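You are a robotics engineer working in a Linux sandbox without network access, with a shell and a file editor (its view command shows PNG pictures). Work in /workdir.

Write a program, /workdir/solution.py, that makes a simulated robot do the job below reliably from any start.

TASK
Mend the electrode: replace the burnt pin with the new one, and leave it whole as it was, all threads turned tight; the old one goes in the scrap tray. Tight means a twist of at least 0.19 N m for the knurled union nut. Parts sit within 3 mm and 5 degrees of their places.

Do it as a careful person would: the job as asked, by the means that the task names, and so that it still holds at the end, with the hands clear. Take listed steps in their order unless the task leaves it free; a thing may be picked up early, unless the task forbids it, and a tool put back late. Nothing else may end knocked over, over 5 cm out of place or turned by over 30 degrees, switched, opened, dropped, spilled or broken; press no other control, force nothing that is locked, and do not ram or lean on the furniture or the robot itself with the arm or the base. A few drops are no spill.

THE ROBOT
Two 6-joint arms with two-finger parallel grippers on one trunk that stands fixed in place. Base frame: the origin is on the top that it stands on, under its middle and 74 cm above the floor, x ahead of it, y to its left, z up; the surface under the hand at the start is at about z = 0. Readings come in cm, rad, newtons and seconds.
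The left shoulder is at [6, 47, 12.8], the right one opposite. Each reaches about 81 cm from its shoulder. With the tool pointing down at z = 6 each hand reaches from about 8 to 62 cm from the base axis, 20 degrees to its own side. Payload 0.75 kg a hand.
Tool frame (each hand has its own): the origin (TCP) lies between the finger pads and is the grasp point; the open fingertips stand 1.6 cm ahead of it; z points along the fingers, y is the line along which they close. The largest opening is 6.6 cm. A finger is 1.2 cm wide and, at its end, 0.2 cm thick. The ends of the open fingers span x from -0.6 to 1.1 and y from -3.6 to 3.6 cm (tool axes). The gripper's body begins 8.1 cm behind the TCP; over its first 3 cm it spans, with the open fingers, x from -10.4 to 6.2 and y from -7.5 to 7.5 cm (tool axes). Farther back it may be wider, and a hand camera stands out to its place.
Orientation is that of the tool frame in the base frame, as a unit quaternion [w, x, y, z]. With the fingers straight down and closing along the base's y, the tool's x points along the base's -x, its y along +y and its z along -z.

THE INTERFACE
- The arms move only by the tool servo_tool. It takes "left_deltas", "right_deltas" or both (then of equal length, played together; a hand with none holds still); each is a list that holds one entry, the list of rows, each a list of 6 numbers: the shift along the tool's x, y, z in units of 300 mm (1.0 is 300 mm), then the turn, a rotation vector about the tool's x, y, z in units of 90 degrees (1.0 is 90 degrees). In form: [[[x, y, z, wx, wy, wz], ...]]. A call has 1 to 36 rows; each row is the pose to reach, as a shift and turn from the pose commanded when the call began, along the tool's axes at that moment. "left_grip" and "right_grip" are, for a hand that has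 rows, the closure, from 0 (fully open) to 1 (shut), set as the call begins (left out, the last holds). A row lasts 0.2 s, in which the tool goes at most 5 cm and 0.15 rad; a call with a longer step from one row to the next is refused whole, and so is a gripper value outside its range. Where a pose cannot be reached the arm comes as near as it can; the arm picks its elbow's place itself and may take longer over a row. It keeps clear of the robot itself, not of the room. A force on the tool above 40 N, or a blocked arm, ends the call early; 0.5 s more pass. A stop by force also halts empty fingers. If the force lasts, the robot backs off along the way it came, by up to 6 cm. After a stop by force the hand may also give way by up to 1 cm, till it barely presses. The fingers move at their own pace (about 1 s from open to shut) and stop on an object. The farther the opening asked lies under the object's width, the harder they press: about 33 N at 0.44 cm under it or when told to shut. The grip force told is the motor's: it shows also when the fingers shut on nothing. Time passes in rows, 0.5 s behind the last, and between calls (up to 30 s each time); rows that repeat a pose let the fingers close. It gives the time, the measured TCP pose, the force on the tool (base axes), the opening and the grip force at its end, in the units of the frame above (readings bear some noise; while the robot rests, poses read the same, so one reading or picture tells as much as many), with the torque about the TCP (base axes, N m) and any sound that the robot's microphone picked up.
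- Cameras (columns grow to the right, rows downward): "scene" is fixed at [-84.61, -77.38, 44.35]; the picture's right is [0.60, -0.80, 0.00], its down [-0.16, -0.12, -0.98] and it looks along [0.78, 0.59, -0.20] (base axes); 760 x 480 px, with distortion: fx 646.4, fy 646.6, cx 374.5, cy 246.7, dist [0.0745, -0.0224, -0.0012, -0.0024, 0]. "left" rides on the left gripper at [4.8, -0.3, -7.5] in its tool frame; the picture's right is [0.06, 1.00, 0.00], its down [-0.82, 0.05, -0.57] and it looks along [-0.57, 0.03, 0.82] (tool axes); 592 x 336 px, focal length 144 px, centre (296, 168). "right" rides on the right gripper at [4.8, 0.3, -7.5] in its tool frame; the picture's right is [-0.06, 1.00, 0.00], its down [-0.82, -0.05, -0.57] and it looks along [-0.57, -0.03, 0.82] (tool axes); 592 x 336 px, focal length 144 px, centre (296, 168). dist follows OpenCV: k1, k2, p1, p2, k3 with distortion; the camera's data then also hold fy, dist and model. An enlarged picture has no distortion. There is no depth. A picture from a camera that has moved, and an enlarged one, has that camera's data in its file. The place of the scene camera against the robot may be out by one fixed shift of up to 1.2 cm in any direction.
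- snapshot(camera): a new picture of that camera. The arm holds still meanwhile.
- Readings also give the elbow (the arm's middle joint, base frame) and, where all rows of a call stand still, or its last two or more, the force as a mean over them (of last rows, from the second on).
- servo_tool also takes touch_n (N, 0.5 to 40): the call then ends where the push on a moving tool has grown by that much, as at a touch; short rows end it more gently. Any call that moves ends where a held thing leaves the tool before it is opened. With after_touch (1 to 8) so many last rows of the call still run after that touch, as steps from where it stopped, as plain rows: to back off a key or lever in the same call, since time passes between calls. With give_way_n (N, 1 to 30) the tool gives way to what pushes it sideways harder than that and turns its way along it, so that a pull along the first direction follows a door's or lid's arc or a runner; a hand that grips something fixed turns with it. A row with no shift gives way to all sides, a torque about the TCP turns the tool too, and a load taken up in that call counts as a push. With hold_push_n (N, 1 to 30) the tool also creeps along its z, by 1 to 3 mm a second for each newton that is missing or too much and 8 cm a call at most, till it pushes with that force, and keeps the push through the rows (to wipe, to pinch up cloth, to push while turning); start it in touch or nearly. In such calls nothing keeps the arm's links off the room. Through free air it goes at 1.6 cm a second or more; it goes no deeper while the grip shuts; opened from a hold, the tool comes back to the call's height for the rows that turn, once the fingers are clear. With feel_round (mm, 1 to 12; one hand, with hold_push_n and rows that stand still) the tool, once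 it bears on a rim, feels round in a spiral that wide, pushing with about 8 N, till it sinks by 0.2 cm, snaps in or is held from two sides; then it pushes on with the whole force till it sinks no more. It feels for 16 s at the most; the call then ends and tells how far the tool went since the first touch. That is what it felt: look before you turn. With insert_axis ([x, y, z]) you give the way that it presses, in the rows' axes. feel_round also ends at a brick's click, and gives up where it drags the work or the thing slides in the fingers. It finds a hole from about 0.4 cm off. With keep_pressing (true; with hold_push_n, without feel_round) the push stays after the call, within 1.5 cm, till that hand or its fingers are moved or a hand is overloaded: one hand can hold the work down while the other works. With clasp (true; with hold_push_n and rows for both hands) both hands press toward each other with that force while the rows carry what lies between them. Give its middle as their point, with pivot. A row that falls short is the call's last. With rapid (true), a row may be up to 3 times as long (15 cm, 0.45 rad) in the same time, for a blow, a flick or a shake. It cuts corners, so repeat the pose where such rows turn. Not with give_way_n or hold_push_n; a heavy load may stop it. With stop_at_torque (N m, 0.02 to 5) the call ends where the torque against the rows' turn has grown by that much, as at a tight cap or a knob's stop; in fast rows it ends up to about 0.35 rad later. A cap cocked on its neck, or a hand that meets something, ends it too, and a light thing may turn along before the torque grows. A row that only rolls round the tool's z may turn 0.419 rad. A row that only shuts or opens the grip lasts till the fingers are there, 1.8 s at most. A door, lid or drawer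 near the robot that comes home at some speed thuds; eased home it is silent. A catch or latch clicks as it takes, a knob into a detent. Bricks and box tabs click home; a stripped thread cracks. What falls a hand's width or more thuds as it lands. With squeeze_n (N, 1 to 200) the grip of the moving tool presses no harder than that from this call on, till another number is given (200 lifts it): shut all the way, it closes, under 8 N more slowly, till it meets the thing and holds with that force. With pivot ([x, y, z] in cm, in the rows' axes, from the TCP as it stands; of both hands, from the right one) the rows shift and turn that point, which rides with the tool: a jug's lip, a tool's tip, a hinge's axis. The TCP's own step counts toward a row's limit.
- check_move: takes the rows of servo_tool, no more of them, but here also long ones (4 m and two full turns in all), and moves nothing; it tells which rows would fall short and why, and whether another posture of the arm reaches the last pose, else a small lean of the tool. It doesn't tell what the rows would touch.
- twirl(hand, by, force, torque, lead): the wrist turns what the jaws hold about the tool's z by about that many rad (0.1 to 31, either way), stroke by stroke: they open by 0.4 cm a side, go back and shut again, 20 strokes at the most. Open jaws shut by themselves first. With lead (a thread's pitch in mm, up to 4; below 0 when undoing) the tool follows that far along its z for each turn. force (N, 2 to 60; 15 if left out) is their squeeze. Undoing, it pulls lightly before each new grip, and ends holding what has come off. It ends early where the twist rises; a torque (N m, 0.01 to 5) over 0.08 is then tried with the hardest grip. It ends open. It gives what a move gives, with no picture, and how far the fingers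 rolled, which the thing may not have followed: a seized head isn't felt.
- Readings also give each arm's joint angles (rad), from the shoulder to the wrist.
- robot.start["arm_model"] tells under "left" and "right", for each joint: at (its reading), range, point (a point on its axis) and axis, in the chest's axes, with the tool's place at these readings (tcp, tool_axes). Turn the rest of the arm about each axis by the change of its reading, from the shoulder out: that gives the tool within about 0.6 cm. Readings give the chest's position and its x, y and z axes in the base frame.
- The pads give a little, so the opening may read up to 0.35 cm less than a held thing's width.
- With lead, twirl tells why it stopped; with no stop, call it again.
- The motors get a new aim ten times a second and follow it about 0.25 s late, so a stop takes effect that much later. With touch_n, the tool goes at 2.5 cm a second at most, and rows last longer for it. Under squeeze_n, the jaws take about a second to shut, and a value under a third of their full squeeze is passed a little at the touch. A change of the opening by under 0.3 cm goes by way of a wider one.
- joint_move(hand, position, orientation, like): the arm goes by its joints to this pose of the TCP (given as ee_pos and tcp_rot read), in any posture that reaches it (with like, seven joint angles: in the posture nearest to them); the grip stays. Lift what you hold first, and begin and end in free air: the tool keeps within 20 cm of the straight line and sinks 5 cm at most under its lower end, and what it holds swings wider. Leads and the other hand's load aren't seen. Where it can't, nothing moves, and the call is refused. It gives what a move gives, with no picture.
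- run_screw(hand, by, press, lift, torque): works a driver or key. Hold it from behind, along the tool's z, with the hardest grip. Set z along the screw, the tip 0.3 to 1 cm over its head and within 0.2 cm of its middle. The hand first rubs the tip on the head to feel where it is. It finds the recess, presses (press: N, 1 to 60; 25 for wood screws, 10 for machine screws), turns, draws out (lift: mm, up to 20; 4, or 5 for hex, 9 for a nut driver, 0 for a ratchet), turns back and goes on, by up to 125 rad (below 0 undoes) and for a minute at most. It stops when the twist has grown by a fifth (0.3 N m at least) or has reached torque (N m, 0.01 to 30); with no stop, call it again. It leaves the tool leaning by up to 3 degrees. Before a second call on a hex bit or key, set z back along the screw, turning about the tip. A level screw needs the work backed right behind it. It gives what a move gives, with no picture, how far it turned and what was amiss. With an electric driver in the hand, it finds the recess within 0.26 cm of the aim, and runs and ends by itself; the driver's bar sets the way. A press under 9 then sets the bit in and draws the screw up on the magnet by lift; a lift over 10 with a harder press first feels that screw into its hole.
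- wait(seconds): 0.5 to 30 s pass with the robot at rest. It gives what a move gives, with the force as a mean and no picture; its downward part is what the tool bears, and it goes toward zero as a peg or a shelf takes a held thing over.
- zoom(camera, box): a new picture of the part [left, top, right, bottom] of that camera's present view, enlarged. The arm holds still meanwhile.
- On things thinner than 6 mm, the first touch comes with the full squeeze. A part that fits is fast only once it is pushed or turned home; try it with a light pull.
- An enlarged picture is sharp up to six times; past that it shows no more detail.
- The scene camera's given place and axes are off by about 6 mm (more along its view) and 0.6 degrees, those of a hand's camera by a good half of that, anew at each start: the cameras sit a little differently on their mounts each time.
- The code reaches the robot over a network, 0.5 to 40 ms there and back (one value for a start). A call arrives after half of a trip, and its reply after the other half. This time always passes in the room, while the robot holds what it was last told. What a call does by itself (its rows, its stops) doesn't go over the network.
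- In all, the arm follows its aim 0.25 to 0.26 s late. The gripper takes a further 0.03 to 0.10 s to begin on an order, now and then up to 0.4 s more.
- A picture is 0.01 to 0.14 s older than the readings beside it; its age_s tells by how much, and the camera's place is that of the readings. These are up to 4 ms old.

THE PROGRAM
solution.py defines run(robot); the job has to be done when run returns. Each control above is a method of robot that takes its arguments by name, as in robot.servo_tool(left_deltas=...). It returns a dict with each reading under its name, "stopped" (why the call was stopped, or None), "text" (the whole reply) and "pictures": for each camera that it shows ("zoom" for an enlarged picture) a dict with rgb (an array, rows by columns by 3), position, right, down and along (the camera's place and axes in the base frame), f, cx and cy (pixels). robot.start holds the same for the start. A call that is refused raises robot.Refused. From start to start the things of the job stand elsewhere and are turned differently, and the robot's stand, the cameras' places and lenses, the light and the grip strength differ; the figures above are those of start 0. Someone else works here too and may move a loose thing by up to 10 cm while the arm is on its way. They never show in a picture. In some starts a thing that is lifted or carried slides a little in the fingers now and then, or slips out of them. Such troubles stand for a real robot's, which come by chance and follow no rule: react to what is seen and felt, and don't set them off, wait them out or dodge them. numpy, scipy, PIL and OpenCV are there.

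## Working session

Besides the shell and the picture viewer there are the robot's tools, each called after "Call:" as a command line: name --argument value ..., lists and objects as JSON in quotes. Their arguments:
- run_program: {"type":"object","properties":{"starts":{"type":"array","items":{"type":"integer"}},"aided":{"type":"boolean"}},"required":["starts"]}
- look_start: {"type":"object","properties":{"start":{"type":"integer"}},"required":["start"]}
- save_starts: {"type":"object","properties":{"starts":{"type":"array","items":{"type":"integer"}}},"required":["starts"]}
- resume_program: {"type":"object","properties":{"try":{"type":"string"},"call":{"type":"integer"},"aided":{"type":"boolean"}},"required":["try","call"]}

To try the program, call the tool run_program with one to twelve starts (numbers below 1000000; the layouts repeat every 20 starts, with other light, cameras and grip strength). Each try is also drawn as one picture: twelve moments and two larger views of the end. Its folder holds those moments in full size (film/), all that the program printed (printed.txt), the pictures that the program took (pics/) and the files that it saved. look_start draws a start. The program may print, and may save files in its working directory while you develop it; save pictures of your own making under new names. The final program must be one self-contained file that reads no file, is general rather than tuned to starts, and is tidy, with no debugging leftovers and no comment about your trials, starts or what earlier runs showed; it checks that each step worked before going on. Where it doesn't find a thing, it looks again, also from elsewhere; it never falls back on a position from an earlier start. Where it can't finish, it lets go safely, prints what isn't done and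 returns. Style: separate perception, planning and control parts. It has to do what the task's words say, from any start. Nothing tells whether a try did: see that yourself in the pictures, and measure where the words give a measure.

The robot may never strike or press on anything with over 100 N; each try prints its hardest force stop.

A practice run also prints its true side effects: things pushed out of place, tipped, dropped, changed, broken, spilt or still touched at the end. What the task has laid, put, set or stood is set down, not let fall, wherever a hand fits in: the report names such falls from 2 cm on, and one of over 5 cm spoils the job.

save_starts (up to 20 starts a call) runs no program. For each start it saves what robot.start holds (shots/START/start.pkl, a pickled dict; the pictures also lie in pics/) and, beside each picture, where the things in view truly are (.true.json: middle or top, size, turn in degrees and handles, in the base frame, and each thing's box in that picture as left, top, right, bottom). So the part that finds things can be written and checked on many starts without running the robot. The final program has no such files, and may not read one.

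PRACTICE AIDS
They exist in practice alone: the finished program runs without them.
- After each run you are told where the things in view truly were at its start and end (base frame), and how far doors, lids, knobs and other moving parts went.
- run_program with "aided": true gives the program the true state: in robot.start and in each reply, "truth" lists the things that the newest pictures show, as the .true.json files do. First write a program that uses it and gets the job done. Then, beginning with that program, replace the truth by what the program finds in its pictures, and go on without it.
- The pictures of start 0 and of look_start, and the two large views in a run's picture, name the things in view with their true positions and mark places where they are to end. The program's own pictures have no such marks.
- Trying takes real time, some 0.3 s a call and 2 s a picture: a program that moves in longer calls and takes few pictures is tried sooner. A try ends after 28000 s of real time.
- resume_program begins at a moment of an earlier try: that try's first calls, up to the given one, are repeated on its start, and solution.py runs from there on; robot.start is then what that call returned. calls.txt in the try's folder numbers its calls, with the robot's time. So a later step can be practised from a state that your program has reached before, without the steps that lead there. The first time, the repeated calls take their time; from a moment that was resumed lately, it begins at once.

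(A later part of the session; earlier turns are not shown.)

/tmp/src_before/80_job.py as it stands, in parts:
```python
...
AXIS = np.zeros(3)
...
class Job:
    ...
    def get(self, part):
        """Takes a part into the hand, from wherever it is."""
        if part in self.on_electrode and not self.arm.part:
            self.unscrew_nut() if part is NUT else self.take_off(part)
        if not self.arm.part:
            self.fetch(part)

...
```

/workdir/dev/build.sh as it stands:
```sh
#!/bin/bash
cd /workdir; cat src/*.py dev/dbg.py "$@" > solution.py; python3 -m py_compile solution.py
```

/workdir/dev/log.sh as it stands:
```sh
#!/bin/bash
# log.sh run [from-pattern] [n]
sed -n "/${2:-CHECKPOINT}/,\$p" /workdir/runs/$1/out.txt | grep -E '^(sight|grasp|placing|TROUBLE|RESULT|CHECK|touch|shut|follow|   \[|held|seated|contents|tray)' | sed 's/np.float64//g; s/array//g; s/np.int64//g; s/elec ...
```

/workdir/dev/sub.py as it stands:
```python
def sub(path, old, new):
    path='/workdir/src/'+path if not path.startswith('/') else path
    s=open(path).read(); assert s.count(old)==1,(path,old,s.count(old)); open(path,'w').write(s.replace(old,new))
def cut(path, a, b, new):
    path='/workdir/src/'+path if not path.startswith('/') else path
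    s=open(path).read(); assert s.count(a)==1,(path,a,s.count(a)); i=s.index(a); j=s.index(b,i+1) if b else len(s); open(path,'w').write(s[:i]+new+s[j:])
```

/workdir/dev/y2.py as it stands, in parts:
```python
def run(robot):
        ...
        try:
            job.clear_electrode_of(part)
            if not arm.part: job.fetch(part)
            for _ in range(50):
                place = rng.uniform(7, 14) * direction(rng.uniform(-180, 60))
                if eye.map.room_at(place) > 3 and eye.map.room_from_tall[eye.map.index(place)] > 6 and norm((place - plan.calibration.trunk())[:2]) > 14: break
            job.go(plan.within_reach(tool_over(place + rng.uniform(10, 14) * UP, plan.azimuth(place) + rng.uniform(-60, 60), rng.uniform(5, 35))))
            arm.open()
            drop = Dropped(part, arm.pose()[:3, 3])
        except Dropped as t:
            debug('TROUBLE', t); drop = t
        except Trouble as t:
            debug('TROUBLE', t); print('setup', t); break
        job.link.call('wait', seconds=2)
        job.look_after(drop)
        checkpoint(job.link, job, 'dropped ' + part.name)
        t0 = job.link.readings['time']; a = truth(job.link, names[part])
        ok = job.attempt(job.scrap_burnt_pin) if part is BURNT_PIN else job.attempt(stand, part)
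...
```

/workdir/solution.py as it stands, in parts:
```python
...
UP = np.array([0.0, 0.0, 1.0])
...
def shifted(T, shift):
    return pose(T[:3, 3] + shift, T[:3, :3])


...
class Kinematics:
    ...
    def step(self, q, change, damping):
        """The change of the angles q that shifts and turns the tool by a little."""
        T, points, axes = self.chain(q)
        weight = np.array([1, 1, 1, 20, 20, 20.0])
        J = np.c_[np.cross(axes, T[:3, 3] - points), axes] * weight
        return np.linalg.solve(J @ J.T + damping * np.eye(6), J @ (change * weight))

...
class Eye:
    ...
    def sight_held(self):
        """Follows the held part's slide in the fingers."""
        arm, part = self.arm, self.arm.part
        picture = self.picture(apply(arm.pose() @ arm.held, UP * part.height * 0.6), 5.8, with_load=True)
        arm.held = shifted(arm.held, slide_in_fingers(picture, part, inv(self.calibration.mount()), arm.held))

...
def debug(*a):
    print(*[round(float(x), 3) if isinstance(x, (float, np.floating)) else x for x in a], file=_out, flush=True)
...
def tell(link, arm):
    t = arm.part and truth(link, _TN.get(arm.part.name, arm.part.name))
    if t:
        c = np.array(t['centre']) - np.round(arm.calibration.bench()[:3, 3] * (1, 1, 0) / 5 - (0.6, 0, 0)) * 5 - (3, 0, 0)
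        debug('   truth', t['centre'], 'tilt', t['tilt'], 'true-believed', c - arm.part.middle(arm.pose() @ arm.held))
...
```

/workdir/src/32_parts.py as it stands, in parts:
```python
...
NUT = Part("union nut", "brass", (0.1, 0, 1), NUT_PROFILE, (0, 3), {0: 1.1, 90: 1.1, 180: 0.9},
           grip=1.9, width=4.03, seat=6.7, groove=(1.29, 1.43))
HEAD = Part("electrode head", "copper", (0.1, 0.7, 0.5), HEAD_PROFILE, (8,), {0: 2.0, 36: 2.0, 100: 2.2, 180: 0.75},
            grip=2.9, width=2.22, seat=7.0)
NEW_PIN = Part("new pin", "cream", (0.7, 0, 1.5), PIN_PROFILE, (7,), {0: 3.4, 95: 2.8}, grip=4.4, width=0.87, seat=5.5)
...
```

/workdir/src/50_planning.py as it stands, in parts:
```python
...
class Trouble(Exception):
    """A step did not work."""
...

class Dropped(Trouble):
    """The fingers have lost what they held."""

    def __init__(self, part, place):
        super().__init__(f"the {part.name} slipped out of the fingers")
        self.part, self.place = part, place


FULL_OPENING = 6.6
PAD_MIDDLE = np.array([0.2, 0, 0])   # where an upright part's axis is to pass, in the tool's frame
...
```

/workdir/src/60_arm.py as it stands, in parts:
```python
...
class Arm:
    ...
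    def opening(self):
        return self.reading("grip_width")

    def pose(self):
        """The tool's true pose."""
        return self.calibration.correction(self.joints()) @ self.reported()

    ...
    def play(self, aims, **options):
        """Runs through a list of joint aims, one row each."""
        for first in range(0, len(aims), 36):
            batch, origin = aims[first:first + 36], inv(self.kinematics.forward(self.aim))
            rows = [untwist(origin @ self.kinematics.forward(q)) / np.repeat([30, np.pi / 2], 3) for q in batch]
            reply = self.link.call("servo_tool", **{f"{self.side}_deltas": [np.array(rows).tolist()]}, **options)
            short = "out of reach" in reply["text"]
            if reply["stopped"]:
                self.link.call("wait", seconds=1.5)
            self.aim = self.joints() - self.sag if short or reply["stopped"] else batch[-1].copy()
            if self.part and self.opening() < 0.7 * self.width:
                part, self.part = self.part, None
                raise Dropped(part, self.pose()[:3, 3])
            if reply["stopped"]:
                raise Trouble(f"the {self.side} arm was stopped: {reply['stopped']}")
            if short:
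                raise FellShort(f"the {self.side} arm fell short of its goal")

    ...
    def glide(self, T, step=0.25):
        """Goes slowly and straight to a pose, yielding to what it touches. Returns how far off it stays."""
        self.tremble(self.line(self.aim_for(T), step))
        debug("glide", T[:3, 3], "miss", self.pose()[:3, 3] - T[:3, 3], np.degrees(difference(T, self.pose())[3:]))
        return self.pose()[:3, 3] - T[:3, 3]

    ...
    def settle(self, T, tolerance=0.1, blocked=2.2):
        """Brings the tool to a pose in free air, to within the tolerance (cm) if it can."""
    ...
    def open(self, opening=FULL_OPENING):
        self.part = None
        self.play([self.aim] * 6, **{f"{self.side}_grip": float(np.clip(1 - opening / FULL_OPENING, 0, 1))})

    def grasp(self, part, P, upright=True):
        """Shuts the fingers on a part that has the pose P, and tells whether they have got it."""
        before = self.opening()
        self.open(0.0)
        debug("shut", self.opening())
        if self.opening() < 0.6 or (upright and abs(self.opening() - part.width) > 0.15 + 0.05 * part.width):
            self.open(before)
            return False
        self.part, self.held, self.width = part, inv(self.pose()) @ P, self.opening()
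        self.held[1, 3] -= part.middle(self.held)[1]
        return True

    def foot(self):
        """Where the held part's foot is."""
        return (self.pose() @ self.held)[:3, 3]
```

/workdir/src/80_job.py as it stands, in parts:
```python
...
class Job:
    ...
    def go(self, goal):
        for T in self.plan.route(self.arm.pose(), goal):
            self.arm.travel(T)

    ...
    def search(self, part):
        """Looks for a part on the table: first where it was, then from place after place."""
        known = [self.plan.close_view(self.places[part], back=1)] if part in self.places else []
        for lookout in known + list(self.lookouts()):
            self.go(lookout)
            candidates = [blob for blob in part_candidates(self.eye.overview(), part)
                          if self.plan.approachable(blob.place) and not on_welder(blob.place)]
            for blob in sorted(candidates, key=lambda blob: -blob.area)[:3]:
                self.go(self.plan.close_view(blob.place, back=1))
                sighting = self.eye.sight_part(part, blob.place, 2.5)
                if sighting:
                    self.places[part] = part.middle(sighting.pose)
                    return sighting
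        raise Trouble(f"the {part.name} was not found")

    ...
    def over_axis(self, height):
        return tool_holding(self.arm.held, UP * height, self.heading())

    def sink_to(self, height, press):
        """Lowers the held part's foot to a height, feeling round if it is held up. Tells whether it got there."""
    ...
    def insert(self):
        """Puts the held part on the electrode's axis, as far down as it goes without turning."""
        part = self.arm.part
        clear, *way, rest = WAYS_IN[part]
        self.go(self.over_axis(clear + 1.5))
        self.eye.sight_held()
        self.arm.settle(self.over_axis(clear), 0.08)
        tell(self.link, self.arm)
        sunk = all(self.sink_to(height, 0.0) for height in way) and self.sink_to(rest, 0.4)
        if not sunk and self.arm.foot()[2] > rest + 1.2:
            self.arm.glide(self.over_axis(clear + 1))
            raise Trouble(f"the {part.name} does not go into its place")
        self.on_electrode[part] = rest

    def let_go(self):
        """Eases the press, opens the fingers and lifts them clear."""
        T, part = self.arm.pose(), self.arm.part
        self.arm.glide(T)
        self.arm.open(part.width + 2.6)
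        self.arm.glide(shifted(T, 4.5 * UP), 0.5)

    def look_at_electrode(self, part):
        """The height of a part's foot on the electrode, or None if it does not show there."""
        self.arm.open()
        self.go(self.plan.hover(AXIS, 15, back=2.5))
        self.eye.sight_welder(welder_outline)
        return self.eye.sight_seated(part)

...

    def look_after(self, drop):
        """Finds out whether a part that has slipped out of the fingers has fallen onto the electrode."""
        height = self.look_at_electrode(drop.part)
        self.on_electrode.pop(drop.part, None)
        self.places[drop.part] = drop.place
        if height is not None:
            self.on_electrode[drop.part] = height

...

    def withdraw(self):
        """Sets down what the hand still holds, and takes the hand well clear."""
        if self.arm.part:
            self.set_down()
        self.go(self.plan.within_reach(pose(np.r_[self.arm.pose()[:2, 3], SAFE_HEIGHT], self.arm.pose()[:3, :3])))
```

```bash
cd /workdir && n=$(grep -n 'CHECKPOINT.*fitting the head' runs/026_start86/out.txt | cut -d: -f1); tail -n +$n runs/026_start86/out.txt | grep -v -E '^(  sag|  pic|   rests)' | cut -c1-150 | awk 'NR<=48 || (NR<330 && /^screw/ && ++k%8==0)' ; echo; grep -n -A22 'does not take' runs/026_start86/out.txt | cut -c1-150
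```

```text
CHECKPOINT 226 fitting the head
sight union nut (array([10.18, -6.  ,  0.01]), 0, np.float64(0.9))
grasp 0.6 [10.23 -5.8   1.91] turn 14.92 lean 0.0 open 6.6
glide [10.23 -5.8   4.77] miss [-0.05  0.07  0.12] [ 0.15 -0.37 -0.16]
follow union nut [10.08 -5.91 -0.05] 0.857 0.741
glide [10.14 -5.71  2.9 ] miss [0.02 0.18 0.17] [ 0.2  -0.01  0.12]
glide [10.14 -5.71  2.9 ] miss [0.12 0.05 0.11] [ 0.1  -0.23  0.28]
glide [10.14 -5.71  2.9 ] miss [-0.01  0.04  0.  ] [ 0.21 -0.01 -0.12]
follow union nut [10.01 -5.96 -0.08] 0.827 0.759
glide [10.06 -5.76  1.91] miss [-0.04  0.05  0.08] [ 0.21 -0.   -0.02]
shut 4.11
glide [10.06 -5.76  3.41] miss [-0.14 -0.31 -0.35] [-0.64  0.49 -0.04]
held union nut 0.689 0.646 [0.  0.  0.2]
glide [ 0.04  0.24 13.58] miss [-0.02 -0.06  0.05] [-0.14  0.27  0.04]
   truth [13.0, -10.0, 12.5] tilt 0 true-believed [ 0.03  0.06 -0.13]
glide [ 0.04  0.24 12.18] miss [ 0.06 -0.36  0.06] [-0.4   0.07  0.07]
  foot [ 0.06 -0.38 10.26] for 10.2
glide [ 0.04  0.24 11.08] miss [ 0.1  -0.04 -0.08] [-0.4   0.06 -0.16]
  foot [ 0.09 -0.05  9.02] for 9.1
glide [ 0.04  0.24 10.08] miss [0.15 0.11 0.4 ] [ 0.8  -0.11 -0.05]
  foot [0.15 0.14 8.5 ] for 8.1
glide [0.04 0.24 9.03] miss [-0.    0.19  1.07] [1.3  0.01 0.12]
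  foot [-0.    0.23  8.12] for 7.45
glide [0.04 0.24 9.03] miss [0.03 0.21 1.07] [ 1.38 -0.08  0.04]
  foot [0.03 0.25 8.12] for 7.45
glide [0.04 0.24 9.03] miss [0.03 0.2  1.07] [ 1.45 -0.17  0.04]
  foot [0.04 0.25 8.12] for 7.45
screw 45.0 twist 0.06 lag -6.494 [ 0.17  0.21 10.11] 4.03
screw 90.0 twist 0.207 lag -6.201 [ 0.23 -0.01 10.07] 4.03
screw 91.5 twist 0.1 lag -8.381 [ 0.23 -0.03 10.06] 4.0
screw 93.0 twist 0.243 lag -11.566 [ 0.22 -0.03 10.06] 4.0
screw 94.5 twist -0.03 lag -11.754 [ 0.21 -0.02 10.07] 4.0
screw 96.0 twist 0.183 lag -12.947 [ 0.2  -0.03 10.07] 4.0
screw 97.5 twist 0.05 lag -13.143 [ 0.19 -0.04 10.07] 4.0
screw 99.0 twist 0.05 lag -8.344 [ 0.17 -0.04 10.07] 4.0
screw 100.5 twist 0.2 lag -13.548 [ 0.19 -0.05 10.08] 4.0
screw 102.0 twist 0.19 lag -11.756 [ 0.18 -0.07 10.03] 4.0
screw 103.5 twist 0.18 lag -12.968 [ 0.17 -0.07 10.04] 4.0
screw 105.0 twist 0.23 lag -10.183 [ 0.16 -0.09 10.04] 4.0
screw 106.5 twist 0.04 lag -8.403 [ 0.15 -0.1  10.04] 4.0
screw 108.0 twist 0.04 lag -8.626 [ 0.15 -0.1  10.04] 4.0
screw 109.5 twist 0.12 lag -14.853 [ 0.13 -0.13 10.08] 4.0
screw 111.0 twist 0.2 lag -13.083 [ 0.12 -0.13 10.08] 4.0
screw 112.5 twist 0.07 lag -8.318 [ 0.11 -0.15 10.07] 4.0
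screw 114.0 twist 0.2 lag -13.556 [ 0.11 -0.16 10.08] 4.0
screw 115.5 twist 0.177 lag -9.797 [ 0.12 -0.16 10.08] 4.0
screw 117.0 twist 0.19 lag -14.043 [ 0.12 -0.18 10.08] 4.0
screw 118.5 twist 0.19 lag -12.291 [ 0.13 -0.19 10.08] 4.0
screw 325.0 twist 0.0 lag -6.729 [-0.04  0.06  9.1 ] 4.0
screw 685.0 twist -0.07 lag -3.705 [ 0.   -0.06  9.07] 4.0
screw 1045.0 twist 0.0 lag -4.162 [-0.07  0.06  8.89] 3.89
screw 1300.0 twist -0.02 lag -4.376 [-0.13  0.02  8.76] 3.85
screw 1380.0 twist -0.06 lag -6.323 [-0.07  0.08  8.7 ] 3.85
screw 1455.0 twist 0.02 lag -11.32 [-0.07 -0.05  8.66] 3.77
screw 1535.0 twist -0.06 lag -7.353 [-0.08  0.13  8.73] 3.77
screw 1615.0 twist -0.08 lag -12.447 [-0.06  0.05  8.62] 3.77
screw 1695.0 twist -0.03 lag -9.704 [0.07 0.08 8.61] 3.77
screw 1775.0 twist -0.09 lag -11.021 [-0.02  0.03  8.46] 3.74
screw 1855.0 twist 0.02 lag -9.22 [ 0.03 -0.1   8.49] 3.7
screw 1935.0 twist 0.03 lag -13.08 [ 0.16 -0.    8.44] 3.66
screw 2015.0 twist -0.05 lag -15.9 [0.   0.17 8.63] 3.77
screw 2095.0 twist 0.08 lag -15.225 [ 0.09 -0.05  8.66] 3.77
screw 2175.0 twist 0.08 lag -10.741 [-0.08  0.01  8.74] 3.77
screw 2255.0 twist -0.03 lag -13.774 [-0.09  0.05  8.7 ] 3.77
screw 2335.0 twist 0.05 lag -18.483 [-0.1  -0.04  8.53] 3.74
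screw 2415.0 twist 0.0 lag -14.739 [-0.1   0.1   8.55] 3.74
screw 146.5 twist 0.08 lag -19.618 [-0.08  0.01  9.05] 4.0
screw 158.5 twist -0.03 lag -19.006 [-0.08 -0.01  9.05] 4.0
screw 370.0 twist 0.1 lag -19.853 [-0.08 -0.07  9.06] 4.0

481:TROUBLE the union nut does not take its thread 1114.8
482-glide [ 0.09 -0.18 11.1 ] miss [-0.07  0.26  0.08] [ 0.3   0.22 -0.09]
483-glide [ 0.09 -0.18 11.1 ] miss [ 0.05 -0.07 -0.04] [-0.2  -0.15 -0.09]
484-  sag [-11.11  23.76   4.81  13.9    2.43 -15.83]
485-glide [ 0.09 -0.18  8.6 ] miss [ 0.01 -0.07  0.11] [ 0.15 -0.2   0.12]
486-  sag [-10.59  21.11   6.57  12.21   1.71 -15.64]
487-shut 3.85
488-glide [-0.09  0.18  8.74] miss [ 0.01  0.02 -0.06] [-0.08  0.06  0.02]
489-glide [ 0.09 -0.18  8.68] miss [-0.05  0.01 -0.13] [0.02 0.02 0.12]
490-  sag [-10.    21.9    7.81  12.5   -0.46 -16.29]
491-shut 3.81
492-glide [-0.09  0.18  8.63] miss [0.01 0.08 0.06] [-0.14 -0.05 -0.15]
493-glide [ 0.09 -0.18  8.75] miss [ 0.05  0.21 -0.04] [ 0.28 -0.01 -0.04]
494-glide [ 0.09 -0.18  8.75] miss [-0.   -0.25 -0.02] [-0.39  0.01 -0.04]
495-glide [ 0.09 -0.18  8.75] miss [ 0.02 -0.06 -0.02] [ 0.02  0.02 -0.04]
496-  sag [-11.31  20.32  11.71  12.06   0.7  -16.09]
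497-shut 3.81
498-glide [-0.    0.14 10.33] miss [-0.07 -0.08 -0.2 ] [-0.36  0.08  0.04]
499-glide [-0.    0.14 11.73] miss [ 0.13 -0.09 -0.14] [-0.07 -0.11  0.01]
500-glide [-0.    0.14 14.13] miss [-0.05  0.02 -0.  ] [-0.04  0.12  0.05]
501-placing 0 0 0 -9.816 [  7. -13.   0.]
502-  pic 51 call 536
503-  pic 52 call 537
```

```bash
cd /workdir && grep -B22 -A3 'did not get' runs/026_start94/out.txt | grep -v -E '^(  sag|   rests)' | cut -c1-150
```

```text
  pic 37 call 196
welder 1.0 89 [ 0.04  0.01  0.02  0.07 -0.1  -0.09]
  pic 38 call 197
seated new pin [-0.    0.02  5.46] 0.634
CHECKPOINT 197 fitting the new pin
  pic 39 call 200
  pic 40 call 202
sight electrode head (array([  7.93, -13.89,  -0.01]), 0, np.float64(0.84))
  pic 41 call 203
grasp 0.286 [  8.01 -13.7    2.89] turn 0.002 lean 0.0 open 6.6
glide [  8.01 -13.7    5.49] miss [-0.04  0.12  0.31] [ 0.23 -0.11  0.19]
  pic 42 call 207
follow electrode head [  7.99 -13.89  -0.  ] 0.766 0.915
glide [  8.07 -13.7    2.9 ] miss [-0.05  0.08 -0.06] [ 0.11  0.   -0.11]
  pic 43 call 209
follow electrode head [  8.01 -13.86   0.01] 0.788 0.924
glide [  8.09 -13.68   2.89] miss [ 0.03 -0.08 -0.2 ] [-0.02  0.21  0.15]
shut 2.79
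glide [  8.09 -13.68   5.49] miss [-0.08 -0.23 -0.37] [-0.49  0.39 -0.11]
TROUBLE the fingers did not get the electrode head 452.8
  pic 44 call 215
  pic 45 call 217
sight electrode head (array([  8.06, -13.94,  -0.  ]), 0, np.float64(0.86))
  pic 46 call 218
grasp 0.486 [  8.05 -13.74   2.9 ] turn 29.842 lean 0.0 open 6.6
glide [  8.05 -13.74   5.5 ] miss [0.02 0.   0.03] [0.16 0.09 0.14]
  pic 47 call 222
follow electrode head [  8.06 -13.92   0.07] 0.956 0.91
glide [  8.04 -13.72   2.9 ] miss [0.01 0.03 0.04] [-0.04 -0.11 -0.01]
  pic 48 call 224
follow electrode head [  8.07 -13.93   0.02] 0.773 0.913
glide [  8.05 -13.72   2.9 ] miss [ 0.02 -0.02 -0.14] [ 0.03 -0.01  0.25]
shut 2.79
glide [  8.05 -13.72   5.5 ] miss [-0.14 -0.32 -0.33] [-0.67  0.53 -0.1 ]
TROUBLE the fingers did not get the electrode head 476.1
  pic 49 call 230
  pic 50 call 232
```

```bash
cd /workdir && for d in runs/019* runs/020* runs/021* runs/026*; do echo -n "${d#runs/} "; python3 - $d <<'EOF'
import sys,re
t=open(sys.argv[1]+'/out.txt').read().split('\n')
o=[]
for l in t:
    m=re.match(r'\s+foot \[(.*)\] for ([\d.]+)',l)
    if m and m.group(2) in ('8.1','7.45','8.0','7.0','5.5','6.8'):
        v=[float(x) for x in m.group(1).split()]
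        o.append({'6.8':'p','5.5':'P','8.0':'h','7.0':'H','8.1':'n','7.45':'N'}[m.group(2)]+'%.2f'%(v[2]-float(m.group(2)))+('(%.2f,%.2f)'%(v[0],v[1]) if m.group(2)=='8.1' else ''))
print(*o)
EOF
done
```

```text
019_start40 p0.08 P-0.07 h-0.03 H0.02 n0.16(0.01,0.12) N-0.26
019_start56 p0.55 P0.01 h0.60 H0.05 n0.56(0.07,0.01) N0.82 N0.21
019_start62 p0.04 P-0.07 h0.23 H-0.02 n0.22(0.06,0.01) N-0.19
019_start63 
020_start81 p0.42 P-0.01 h0.35 H-0.07 n0.34(0.11,0.11) N0.00
020_start82 p0.60 p-0.03 P-0.05
020_start83 p0.26 P-0.23 h0.24 H0.11 n0.29(0.01,0.26) N-0.08
020_start84 p0.19 P-0.10 h0.05 H0.00 n0.16(-0.09,0.17) N-0.12
020_start85 p0.21 P-0.01 h0.20 H-0.02 n0.16(-0.03,0.17) N-0.17
020_start86 p0.15 P-0.01 h0.16 H0.10 n0.14(0.07,0.05) N-0.18
020_start87 p0.47 P-0.02 h0.45 H0.08 n0.39(0.00,0.19) N0.20
020_start88 p0.28 P0.03 h0.19 H0.02 n0.34(0.09,0.05) N0.11
020_start89 p0.70 p0.23 P-0.01 h0.31 H0.33 H-0.01 n0.04(0.08,0.02) N-0.09
020_start90 p0.07 P0.05 h0.18 H-0.02 n0.20(-0.03,0.02) N-0.09
021_start100 p0.08 P-0.05 h0.17 H0.00 n0.12(-0.06,0.09) N-0.23
021_start91 
021_start92 p0.50 P0.21 h0.30 H0.31 H0.01 n0.40(0.02,0.16) N0.13
021_start93 p0.22 P-0.01 h0.23 H0.04 n0.24(-0.02,0.21) N-0.11
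021_start94 
021_start95 p-0.03 P-0.02
021_start96 p0.25 P0.09 h-0.15 H0.02 n0.67(0.09,0.26) n0.35(-0.02,-0.06) N0.80 N0.24
021_start97 p0.17 P-0.15 h0.36 H0.00 n0.10(0.04,0.03) N-0.10
021_start98 p0.10 P0.02 h0.21 H0.04 n0.24(0.09,0.14) N-0.05
021_start99 p0.40 P-0.01 h-0.04 H0.06 n0.09(-0.06,-0.06) N-0.05
026_start129 p-0.11 P-0.02 h0.39 H0.04 n-0.04(-0.05,-0.01) N-0.11
026_start130 p0.55 P0.05 h0.11 H-0.02 n0.21(0.09,0.20) N-0.11
026_start131 p0.60 P0.12 h0.63 h0.37 H0.40 H0.38 H0.21 n0.47(0.02,0.21) N0.71 N-0.02
026_start132 p0.56 P0.24 h0.10 H-0.13 n0.23(-0.03,0.10) N-0.11
026_start82 p0.17 P0.20 h0.17 H0.14 n0.24(0.15,0.10) N-0.12
026_start86 p0.73 p0.03 P0.15 h0.26 H-0.03 n0.40(0.15,0.14) N0.67 N0.67 N0.67 n0.18(-0.01,0.06) N-0.14
026_start90 p0.79 p0.80 p0.18 P0.10 h0.10 H-0.07 n0.28(-0.05,-0.05) N0.04
026_start91 p0.53 P-0.05 h0.49 H0.09 n0.44(0.16,0.07) N0.42 N-0.16
026_start94 p0.63 p-0.06 P0.08 h0.29 H0.24 n0.24(0.09,-0.04) N-0.12
026_start95 p0.18 P0.19 h0.16 H-0.03 n0.35(0.08,0.18) N-0.14
```

View /workdir/runs/026_start86/film.png

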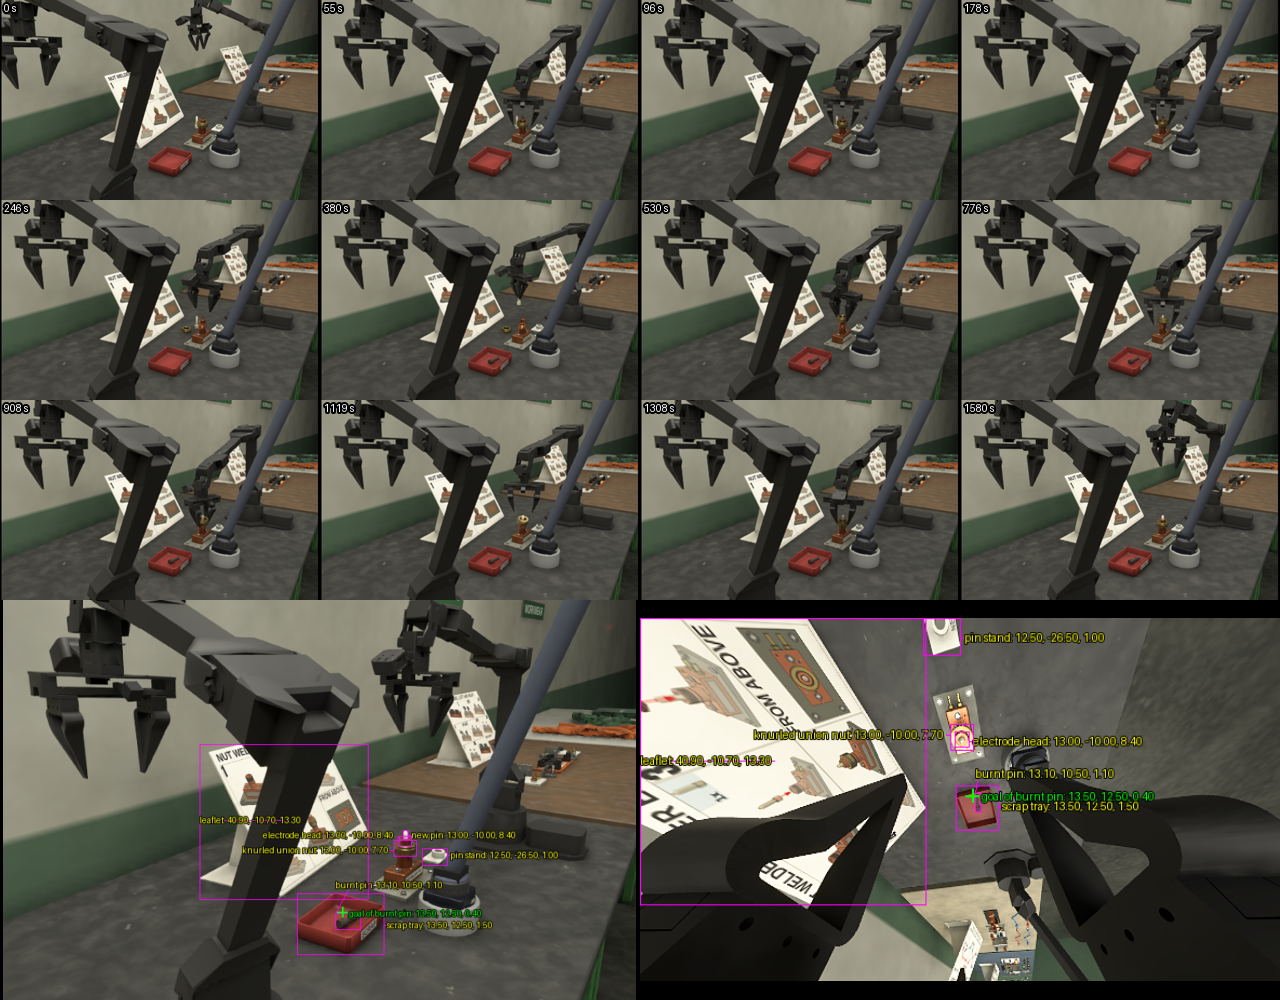

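```bash
cd /workdir && cat > /tmp/e2.py <<'EOF'
exec(open('/workdir/dev/sub.py').read())
P='50_planning.py'; A='60_arm.py'; J='80_job.py'
cut(P,'class Dropped(Trouble):','FULL_OPENING = 6.6','''class Lost(Trouble):
    """A part is not where it was thought to be; the place is where it was last known."""

    def __init__(self, message, part, place):
        super().__init__(message)
        self.part, self.place = part, place


''')
sub(A,'raise Dropped(part, self.pose()[:3, 3])','raise Lost(f"the {part.name} slipped out of the fingers", part, self.pose()[:3, 3])')
cut(A,'    def grasp(self, part','        self.part, self.held, self.width = part','''    def grasp(self, part, P, upright=True):
        """Shuts the fingers on a part that has the pose P, and tells whether they have got it."""
        before, tolerance = self.opening(), 0.15 + 0.05 * part.width if upright else np.inf
        self.open(0.0)
        if self.opening() > part.width + tolerance:  # the fingertips have met something wider, lower down
            self.open(before)
            self.glide(shifted(self.pose(), 0.35 * UP))
            self.open(0.0)
        debug("shut", self.opening())
        if self.opening() < 0.6 or abs(self.opening() - part.width) > tolerance:
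            self.open(before)
            return False
''')
sub('32_parts.py','grip=2.9, width=2.22','grip=3.0, width=2.22')
sub(J,'raise Trouble(f"the {part.name} was not found")','raise Lost(f"the {part.name} was not found", part, self.places.get(part, AXIS))')
cut(J,'''        self.go(self.over_axis(clear + 1.5))
''','    def let_go','''        self.go(self.over_axis(clear + 1.5))
        for _ in range(3):
            self.eye.sight_held()
            self.arm.settle(self.over_axis(clear), 0.08)
            tell(self.link, self.arm)
            sunk = all(self.sink_to(height, 0.0) for height in way) and self.sink_to(rest, 0.4)
            if sunk or self.arm.foot()[2] < rest + (0.4 if part is NUT else 1.2):
                self.on_electrode[part] = rest
                return
            self.arm.glide(self.over_axis(clear + 1.5))
        raise Trouble(f"the {part.name} does not go into its place")

''')
cut(J,'    def look_after(self, drop):','    def withdraw','''    def look_after(self, loss):
        """Finds out whether a part that has been lost sits on the electrode."""
        height = self.look_at_electrode(loss.part)
        self.on_electrode.pop(loss.part, None)
        self.places[loss.part] = loss.place
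        if height is not None:
            self.on_electrode[loss.part] = height

    def attempt(self, step, *arguments):
        """Does a step, beginning it anew from what is then found if something goes wrong. Tells whether it worked."""
        loss = None
        for _ in range(8):
            try:
                if self.arm.part in self.on_electrode:
                    self.arm.open()
                if loss:
                    self.look_after(loss)
                    loss = None
                step(*arguments)
                return True
            except Trouble as trouble:
                print(f"Trouble: {trouble}.")
                debug("TROUBLE", trouble, self.link.readings['time'])
                loss = trouble if isinstance(trouble, Lost) else loss
        return False

''')
EOF
python3 /tmp/e2.py && sed -i 's/Dropped(part, arm.pose/Lost("let go", part, arm.pose/; s/except Dropped/except Lost/' dev/y2.py && cat > dev/release.py <<'EOF'
"""Builds the final solution.py from src/, without the development hooks."""
import ast, glob, sys
text = ''.join(open(f).read() for f in sorted(glob.glob('/workdir/src/*.py')))
lines = text.split('\n')
drop = set()
for node in ast.walk(ast.parse(text)):
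    if isinstance(node, ast.Expr) and isinstance(node.value, ast.Call) and getattr(node.value.func, 'id', '') in ('debug', 'keep', 'state', 'tell', 'checkpoint'):
        drop |= set(range(node.lineno - 1, node.end_lineno))
out = '\n'.join(l for k, l in enumerate(lines) if k not in drop).rstrip('\n') + '\n'
compile(out, 'solution.py', 'exec')
open(sys.argv[1] if len(sys.argv) > 1 else '/workdir/solution.py', 'w').write(out)
print(len(out.split('\n')), 'lines; long:', [k + 1 for k, l in enumerate(out.split('\n')) if len(l) > 120])
EOF
python3 dev/release.py /tmp/rel.py; python3 -m pyflakes /tmp/rel.py 2>&1 | head; grep -n 'tell\b\|debug\|truth' /tmp/rel.py; for s in 82 131 132; do echo == $s; dev/log.sh 026_start$s 'TROUBLE' 14; done
```

```text
1823 lines; long: [666, 1060]
python3.13: No module named pyflakes
== 82
TROUBLE the nut slipped out of the fingers 213.0
seated nut [-0.02 -0.02  6.55] 0.5
sight nut (([-10.98,  -8.65,   0.01]), 0, (0.94))
CHECKPOINT 98 taking off the nut
shut 2.32
placing 0 0 0 -9.358 [  8. -13.   0.]
held head 0.855 0.886 [0.  0.  0.2]
sight head (([  8.17, -13.1 ,  -0.  ]), 0, (0.92))
CHECKPOINT 126 taking off the head
tray [-2.85 22.51  0.  ] (([ 1.77, 22.84,  0.  ]), True)
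contents 0.0
shut 0.86
held burnt pin 1.0 1.0 [0.   0.   0.65]
tray [ 1.77 22.84  0.  ] (([ 1.65, 22.65,  0.  ]), True)
== 131
TROUBLE the head slipped out of the fingers 449.3
seated head [0.01 0.01 6.8 ] 0.454
sight head (([ 11.23, -21.19,   1.39]), 100, (0.9))
grasp 3.432 [ 13.88 -22.66   1.62] turn -79.017 lean -35.0 open 6.6
placing 0 53 0 -9.577 [  8. -20.   0.]
follow head [ 11.03 -21.23   1.37] 0.977 0.989
follow head [ 11.01 -21.24   1.43] 0.976 0.979
touch 0.2
shut 2.3
placing 0 53 0 -9.577 [  8. -20.   0.]
held head 1.0 1.0 [0.  0.  0.2]
sight head (([  8.02, -20.26,  -0.01]), 0, (0.91))
grasp 0.286 [  8.11 -20.09   2.89] turn 0.01 lean 0.0 open 6.6
follow head [  8.   -20.24  -0.01] 0.87 0.927
== 132
TROUBLE the head slipped out of the fingers 297.9
seated head [-0.01 -0.03  7.39] 0.474
sight head (([ -7.92, -20.65,   1.58]), 100, (0.96))
CHECKPOINT 133 taking off the head
tray [-1.69 22.6   0.  ] (([ 0.24, 22.81,  0.  ]), True)
contents 0.0
shut 0.87
held burnt pin 1.0 1.0 [0.  0.  0.2]
tray [ 0.24 22.81  0.  ] (([ 0.22, 22.75,  0.  ]), True)
contents 5.586
CHECKPOINT 163 scrapping the burnt pin
sight new pin (([-14.49, -26.24,   0.02]), 0, (0.78))
grasp 0.214 [-14.47 -26.03   4.42] turn 0.006 lean 0.0 open 6.6
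follow new pin [-14.49 -26.28   0.11] 0.857 0.924
```

```bash
cd /workdir && dev/build.sh && cat > dev/res.py <<'EOF'
import sys,glob,re
for d in sorted(glob.glob('/workdir/runs/%s_*'%sys.argv[1]), key=lambda s:int(s.split('start')[1])):
    print(d.split('/')[-1], '|', open(d+'/printed.txt').read().replace('Trouble: ','').replace('\n',' ')[-400:])
EOF
```

```text
(no output)
```

Call:
run_program --starts '[133,134,135,136,137,138,139,140,141,143,144,145]' --aided true

```text
start 133: the program ran to its end; ended at 782 s after 369 calls; force stops 0; side effects: none; picture: runs/027_start133/film.png
truly, at the start (base frame, cm): new pin middle [0.5, -21.2, 2.9], turned 60.0 degrees; electrode head middle [13.0, -10.0, 8.4], turned -90.0 degrees; knurled union nut middle [13.0, -10.0, 7.7], turned -90.0 degrees; burnt pin middle [13.0, -10.0, 8.4], turned -90.0 degrees; leaflet middle [44.1, -16.2, 13.3], turned -80.0 degrees; pin stand middle [12.5, -26.5, 1.0], turned -90.0 degrees
truly, at the end (base frame, cm): new pin middle [13.0, -10.0, 8.4], turned 38.0 degrees; electrode head middle [13.0, -10.0, 8.4], turned -101.0 degrees; knurled union nut middle [13.0, -10.0, 7.7], turned -118.0 degrees; burnt pin middle [13.2, 10.5, 1.1], turned 17.0 degrees; scrap tray top [13.5, 12.5, 0.4], turned -87.0 degrees; pin stand middle [12.5, -26.5, 1.0], turned -90.0 degrees; leaflet middle [44.1, -16.2, 13.3], turned -80.0 degrees; scrap tray middle [13.5, 12.5, 1.5], turned -87.0 degrees
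The union nut is tight: the wrist read 0.58 N m.
The electrode is mended.

start 134: the program ran to its end; ended at 818 s after 389 calls; force stops 0; side effects: none; picture: runs/027_start134/film.png
truly, at the start (base frame, cm): new pin middle [6.1, 8.6, 2.9], turned 3.0 degrees; electrode head middle [13.0, 0.0, 8.4], turned -90.0 degrees; knurled union nut middle [13.0, 0.0, 7.7], turned -90.0 degrees; burnt pin middle [13.0, 0.0, 8.4], turned -90.0 degrees; scrap tray top [13.5, 22.5, 0.4], turned -87.0 degrees; scrap tray middle [13.5, 22.5, 1.5], turned -87.0 degrees
truly, at the end (base frame, cm): new pin middle [13.0, 0.0, 8.4], turned 24.0 degrees; electrode head middle [13.0, 0.0, 8.4], turned -24.0 degrees; knurled union nut middle [13.0, 0.0, 7.7], turned 51.0 degrees; burnt pin middle [13.1, 20.7, 1.1], turned 17.0 degrees; scrap tray top [13.5, 22.5, 0.4], turned -87.0 degrees; pin stand middle [12.5, -16.5, 1.0], turned -90.0 degrees; scrap tray middle [13.5, 22.5, 1.5], turned -87.0 degrees; leaflet middle [47.1, -10.6, 13.3], turned -79.0 degrees
The union nut is tight: the wrist read 0.46 N m.
The electrode is mended.

start 135: the program ran to its end; ended at 2922 s after 1292 calls; force stops 0; side effects: none; picture: runs/027_start135/film.png
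truly, at the start (base frame, cm): new pin middle [22.8, -15.7, 2.9], turned -69.0 degrees; electrode head middle [13.0, -10.0, 8.4], turned -90.0 degrees; knurled union nut middle [13.0, -10.0, 7.7], turned -90.0 degrees; burnt pin middle [13.0, -10.0, 8.4], turned -90.0 degrees; scrap tray top [13.5, 12.5, 0.4], turned -87.0 degrees; pin stand middle [12.5, -26.5, 1.0], turned -90.0 degrees; leaflet middle [45.8, -6.7, 13.3], turned -100.0 degrees
truly, at the end (base frame, cm): new pin middle [13.0, -10.0, 8.4], turned -56.0 degrees; electrode head middle [13.0, -10.0, 8.4], turned -141.0 degrees; knurled union nut middle [13.0, -10.0, 7.7], turned 171.0 degrees; burnt pin middle [13.1, 10.6, 1.1], turned 11.0 degrees; scrap tray top [13.5, 12.5, 0.4], turned -87.0 degrees; pin stand middle [12.5, -26.5, 1.0], turned -90.0 degrees; scrap tray middle [13.5, 12.5, 1.5], turned -87.0 degrees; leaflet middle [45.8, -6.7, 13.3], turned -100.0 degrees
Trouble: the union nut does not take its thread.
Trouble: the union nut does not take its thread.
Trouble: the union nut does not take its thread.
The union nut is tight: the wrist read 0.62 N m.
The electrode is mended.

start 136: the program ran to its end; ended at 829 s after 381 calls; force stops 0; side effects: none; picture: runs/027_start136/film.png
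truly, at the start (base frame, cm): new pin middle [16.7, -21.4, 2.9], turned -110.0 degrees; electrode head middle [23.0, 0.0, 8.4], turned -90.0 degrees; knurled union nut middle [23.0, 0.0, 7.7], turned -90.0 degrees; burnt pin middle [23.0, 0.0, 8.4], turned -90.0 degrees; scrap tray top [23.5, 22.5, 0.4], turned -87.0 degrees; leaflet middle [46.8, 2.0, 13.3], turned -98.0 degrees; scrap tray middle [23.5, 22.5, 1.5], turned -87.0 degrees; pin stand middle [22.5, -16.5, 1.0], turned -90.0 degrees
truly, at the end (base frame, cm): new pin middle [23.0, 0.0, 8.4], turned -94.0 degrees; electrode head middle [23.0, 0.0, 8.4], turned -72.0 degrees; knurled union nut middle [23.0, 0.0, 7.7], turned 59.0 degrees; burnt pin middle [23.2, 20.3, 1.1], turned 10.0 degrees; scrap tray top [23.5, 22.5, 0.4], turned -87.0 degrees; leaflet middle [46.8, 2.0, 13.3], turned -98.0 degrees; pin stand middle [22.5, -16.5, 1.0], turned -90.0 degrees; scrap tray middle [23.5, 22.5, 1.5], turned -87.0 degrees
The union nut is tight: the wrist read 0.49 N m.
The electrode is mended.

start 137: the program ran to its end; ended at 872 s after 411 calls; force stops 0; side effects: none; picture: runs/027_start137/film.png
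truly, at the start (base frame, cm): new pin middle [21.6, -35.2, 2.9], turned -66.0 degrees; electrode head middle [23.0, -10.0, 8.4], turned -90.0 degrees; knurled union nut middle [23.0, -10.0, 7.7], turned -90.0 degrees; burnt pin middle [23.0, -10.0, 8.4], turned -90.0 degrees; scrap tray top [23.5, 12.5, 0.4], turned -87.0 degrees; pin stand middle [22.5, -26.5, 1.0], turned -90.0 degrees; leaflet middle [48.4, -11.4, 13.3], turned -69.0 degrees
truly, at the end (base frame, cm): new pin middle [23.0, -10.0, 8.4], turned -35.0 degrees; electrode head middle [23.0, -10.0, 8.4], turned -44.0 degrees; knurled union nut middle [23.0, -10.0, 7.7], turned -130.0 degrees; burnt pin middle [22.8, 10.7, 1.1], turned -6.0 degrees; scrap tray top [23.5, 12.5, 0.4], turned -87.0 degrees; pin stand middle [22.5, -26.5, 1.0], turned -90.0 degrees; leaflet middle [48.4, -11.4, 13.3], turned -69.0 degrees; scrap tray middle [23.5, 12.5, 1.5], turned -87.0 degrees
The union nut is tight: the wrist read 0.65 N m.
The electrode is mended.

start 138: the program ran to its end; ended at 800 s after 373 calls; force stops 0; side effects: none; picture: runs/027_start138/film.png
truly, at the start (base frame, cm): new pin middle [19.6, -0.1, 2.9], turned -140.0 degrees; electrode head middle [13.0, -10.0, 8.4], turned -90.0 degrees; knurled union nut middle [13.0, -10.0, 7.7], turned -90.0 degrees; burnt pin middle [13.0, -10.0, 8.4], turned -90.0 degrees; scrap tray top [13.5, 12.5, 0.4], turned -87.0 degrees; leaflet middle [44.3, -14.1, 13.3], turned -92.0 degrees; scrap tray middle [13.5, 12.5, 1.5], turned -87.0 degrees; pin stand middle [12.5, -26.5, 1.0], turned -90.0 degrees
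truly, at the end (base frame, cm): new pin middle [13.0, -10.0, 8.4], turned -135.0 degrees; electrode head middle [13.0, -10.0, 8.4], turned -65.0 degrees; knurled union nut middle [13.0, -10.0, 7.7], turned 55.0 degrees; burnt pin middle [13.3, 10.5, 1.1], turned 17.0 degrees; scrap tray top [13.5, 12.5, 0.4], turned -87.0 degrees; pin stand middle [12.5, -26.5, 1.0], turned -90.0 degrees; leaflet middle [44.3, -14.1, 13.3], turned -92.0 degrees; scrap tray middle [13.5, 12.5, 1.5], turned -87.0 degrees
The union nut is tight: the wrist read 0.60 N m.
The electrode is mended.

start 139: the program ran to its end; ended at 868 s after 402 calls; force stops 0; side effects: none; picture: runs/027_start139/film.png
truly, at the start (base frame, cm): new pin middle [12.6, -20.3, 2.9], turned -71.0 degrees; electrode head middle [28.0, -5.0, 8.4], turned -90.0 degrees; knurled union nut middle [28.0, -5.0, 7.7], turned -90.0 degrees; burnt pin middle [28.0, -5.0, 8.4], turned -90.0 degrees; scrap tray top [28.5, 17.5, 0.4], turned -87.0 degrees; pin stand middle [27.5, -21.5, 1.0], turned -90.0 degrees; leaflet middle [52.3, -14.3, 13.3], turned -85.0 degrees; scrap tray middle [28.5, 17.5, 1.5], turned -87.0 degrees
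truly, at the end (base frame, cm): new pin middle [28.0, -5.0, 8.4], turned -81.0 degrees; electrode head middle [28.0, -5.0, 8.4], turned -79.0 degrees; knurled union nut middle [28.0, -5.0, 7.7], turned 48.0 degrees; burnt pin middle [27.7, 15.8, 1.1], turned -12.0 degrees; scrap tray top [28.5, 17.5, 0.4], turned -87.0 degrees; pin stand middle [27.5, -21.5, 1.0], turned -90.0 degrees; leaflet middle [52.3, -14.3, 13.3], turned -85.0 degrees; scrap tray middle [28.5, 17.5, 1.5], turned -87.0 degrees
The union nut is tight: the wrist read 0.64 N m.
The electrode is mended.

start 140: the program ran to its end; ended at 794 s after 362 calls; force stops 0; side effects: none; picture: runs/027_start140/film.png
truly, at the start (base frame, cm): new pin middle [18.1, -18.8, 2.9], turned -78.0 degrees; electrode head middle [8.0, -10.0, 8.4], turned -90.0 degrees; knurled union nut middle [8.0, -10.0, 7.7], turned -90.0 degrees; burnt pin middle [8.0, -10.0, 8.4], turned -90.0 degrees; pin stand middle [7.5, -26.5, 1.0], turned -90.0 degrees
truly, at the end (base frame, cm): new pin middle [8.0, -10.0, 8.4], turned -178.0 degrees; electrode head middle [8.0, -10.0, 8.4], turned -58.0 degrees; knurled union nut middle [8.0, -10.0, 7.7], turned 41.0 degrees; burnt pin middle [8.1, 10.3, 1.1], turned 7.0 degrees; scrap tray top [8.5, 12.5, 0.4], turned -87.0 degrees; pin stand middle [7.5, -26.5, 1.0], turned -90.0 degrees; leaflet middle [33.1, -1.4, 13.3], turned -91.0 degrees; scrap tray middle [8.5, 12.5, 1.5], turned -87.0 degrees
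The union nut is tight: the wrist read 0.60 N m.
The electrode is mended.

start 141: the program ran to its end; ended at 808 s after 391 calls; force stops 0; side effects: none; picture: runs/027_start141/film.png
truly, at the start (base frame, cm): new pin middle [22.1, -18.8, 2.9], turned 74.0 degrees; electrode head middle [13.0, -5.0, 8.4], turned -90.0 degrees; knurled union nut middle [13.0, -5.0, 7.7], turned -90.0 degrees; burnt pin middle [13.0, -5.0, 8.4], turned -90.0 degrees; scrap tray top [13.5, 17.5, 0.4], turned -87.0 degrees; pin stand middle [12.5, -21.5, 1.0], turned -90.0 degrees; leaflet middle [45.1, 1.0, 13.3], turned -92.0 degrees
truly, at the end (base frame, cm): new pin middle [13.0, -5.0, 8.4], turned 94.0 degrees; electrode head middle [13.0, -5.0, 8.4], turned -64.0 degrees; knurled union nut middle [13.0, -5.0, 7.7], turned 55.0 degrees; burnt pin middle [12.9, 15.4, 1.1], turned 13.0 degrees; scrap tray top [13.5, 17.5, 0.4], turned -87.0 degrees; pin stand middle [12.5, -21.5, 1.0], turned -90.0 degrees; scrap tray middle [13.5, 17.5, 1.5], turned -87.0 degrees; leaflet middle [45.1, 1.0, 13.3], turned -92.0 degrees
Trouble: the electrode head is no longer where it was.
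The union nut is tight: the wrist read 0.45 N m.
The electrode is mended.

start 143: the program ran to its end; ended at 799 s after 379 calls; force stops 0; side effects: none; picture: runs/027_start143/film.png
truly, at the start (base frame, cm): new pin middle [8.2, -33.5, 2.9], turned -41.0 degrees; electrode head middle [8.0, -10.0, 8.4], turned -90.0 degrees; knurled union nut middle [8.0, -10.0, 7.7], turned -90.0 degrees; burnt pin middle [8.0, -10.0, 8.4], turned -90.0 degrees; scrap tray top [8.5, 12.5, 0.4], turned -87.0 degrees; pin stand middle [7.5, -26.5, 1.0], turned -90.0 degrees; leaflet middle [42.8, 0.2, 13.3], turned -91.0 degrees
truly, at the end (base frame, cm): new pin middle [8.0, -10.0, 8.4], turned -35.0 degrees; electrode head middle [8.0, -10.0, 8.4], turned -21.0 degrees; knurled union nut middle [8.0, -10.0, 7.7], turned 42.0 degrees; burnt pin middle [8.0, 10.4, 1.1], turned 3.0 degrees; scrap tray top [8.5, 12.5, 0.4], turned -87.0 degrees; pin stand middle [7.5, -26.5, 1.0], turned -90.0 degrees; scrap tray middle [8.5, 12.5, 1.5], turned -87.0 degrees; leaflet middle [42.8, 0.2, 13.3], turned -91.0 degrees
The union nut is tight: the wrist read 0.56 N m.
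The electrode is mended.

start 144: the program ran to its end; ended at 771 s after 368 calls; force stops 0; side effects: none; picture: runs/027_start144/film.png
truly, at the start (base frame, cm): new pin middle [3.9, -26.7, 2.9], turned -141.0 degrees; electrode head middle [13.0, -10.0, 8.4], turned -90.0 degrees; knurled union nut middle [13.0, -10.0, 7.7], turned -90.0 degrees; burnt pin middle [13.0, -10.0, 8.4], turned -90.0 degrees; leaflet middle [44.4, -7.1, 13.3], turned -69.0 degrees; pin stand middle [12.5, -26.5, 1.0], turned -90.0 degrees
truly, at the end (base frame, cm): new pin middle [13.0, -10.0, 8.4], turned -159.0 degrees; electrode head middle [13.0, -10.0, 8.4], turned -91.0 degrees; knurled union nut middle [13.0, -10.0, 7.7], turned -130.0 degrees; burnt pin middle [13.2, 10.5, 1.1], turned 17.0 degrees; scrap tray top [13.5, 12.5, 0.4], turned -87.0 degrees; pin stand middle [12.5, -26.5, 1.0], turned -90.0 degrees; leaflet middle [44.4, -7.1, 13.3], turned -69.0 degrees; scrap tray middle [13.5, 12.5, 1.5], turned -87.0 degrees
The union nut is tight: the wrist read 0.46 N m.
The electrode is mended.

start 145: the program ran to its end; ended at 774 s after 362 calls; force stops 0; side effects: none; picture: runs/027_start145/film.png
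truly, at the start (base frame, cm): new pin middle [1.6, -22.3, 2.9], turned -176.0 degrees; electrode head middle [8.0, -10.0, 8.4], turned -90.0 degrees; knurled union nut middle [8.0, -10.0, 7.7], turned -90.0 degrees; burnt pin middle [8.0, -10.0, 8.4], turned -90.0 degrees; scrap tray top [8.5, 12.5, 0.4], turned -87.0 degrees; leaflet middle [38.1, -13.9, 13.3], turned -107.0 degrees; pin stand middle [7.5, -26.5, 1.0], turned -90.0 degrees
truly, at the end (base frame, cm): new pin middle [8.0, -10.0, 8.4], turned 170.0 degrees; electrode head middle [8.0, -10.0, 8.4], turned -79.0 degrees; knurled union nut middle [8.0, -10.0, 7.7], turned 41.0 degrees; burnt pin middle [7.8, 10.3, 1.1], turned 4.0 degrees; scrap tray top [8.5, 12.5, 0.4], turned -87.0 degrees; pin stand middle [7.5, -26.5, 1.0], turned -90.0 degrees; leaflet middle [38.1, -13.9, 13.3], turned -107.0 degrees; scrap tray middle [8.5, 12.5, 1.5], turned -87.0 degrees
The union nut is tight: the wrist read 0.57 N m.
The electrode is mended.
```

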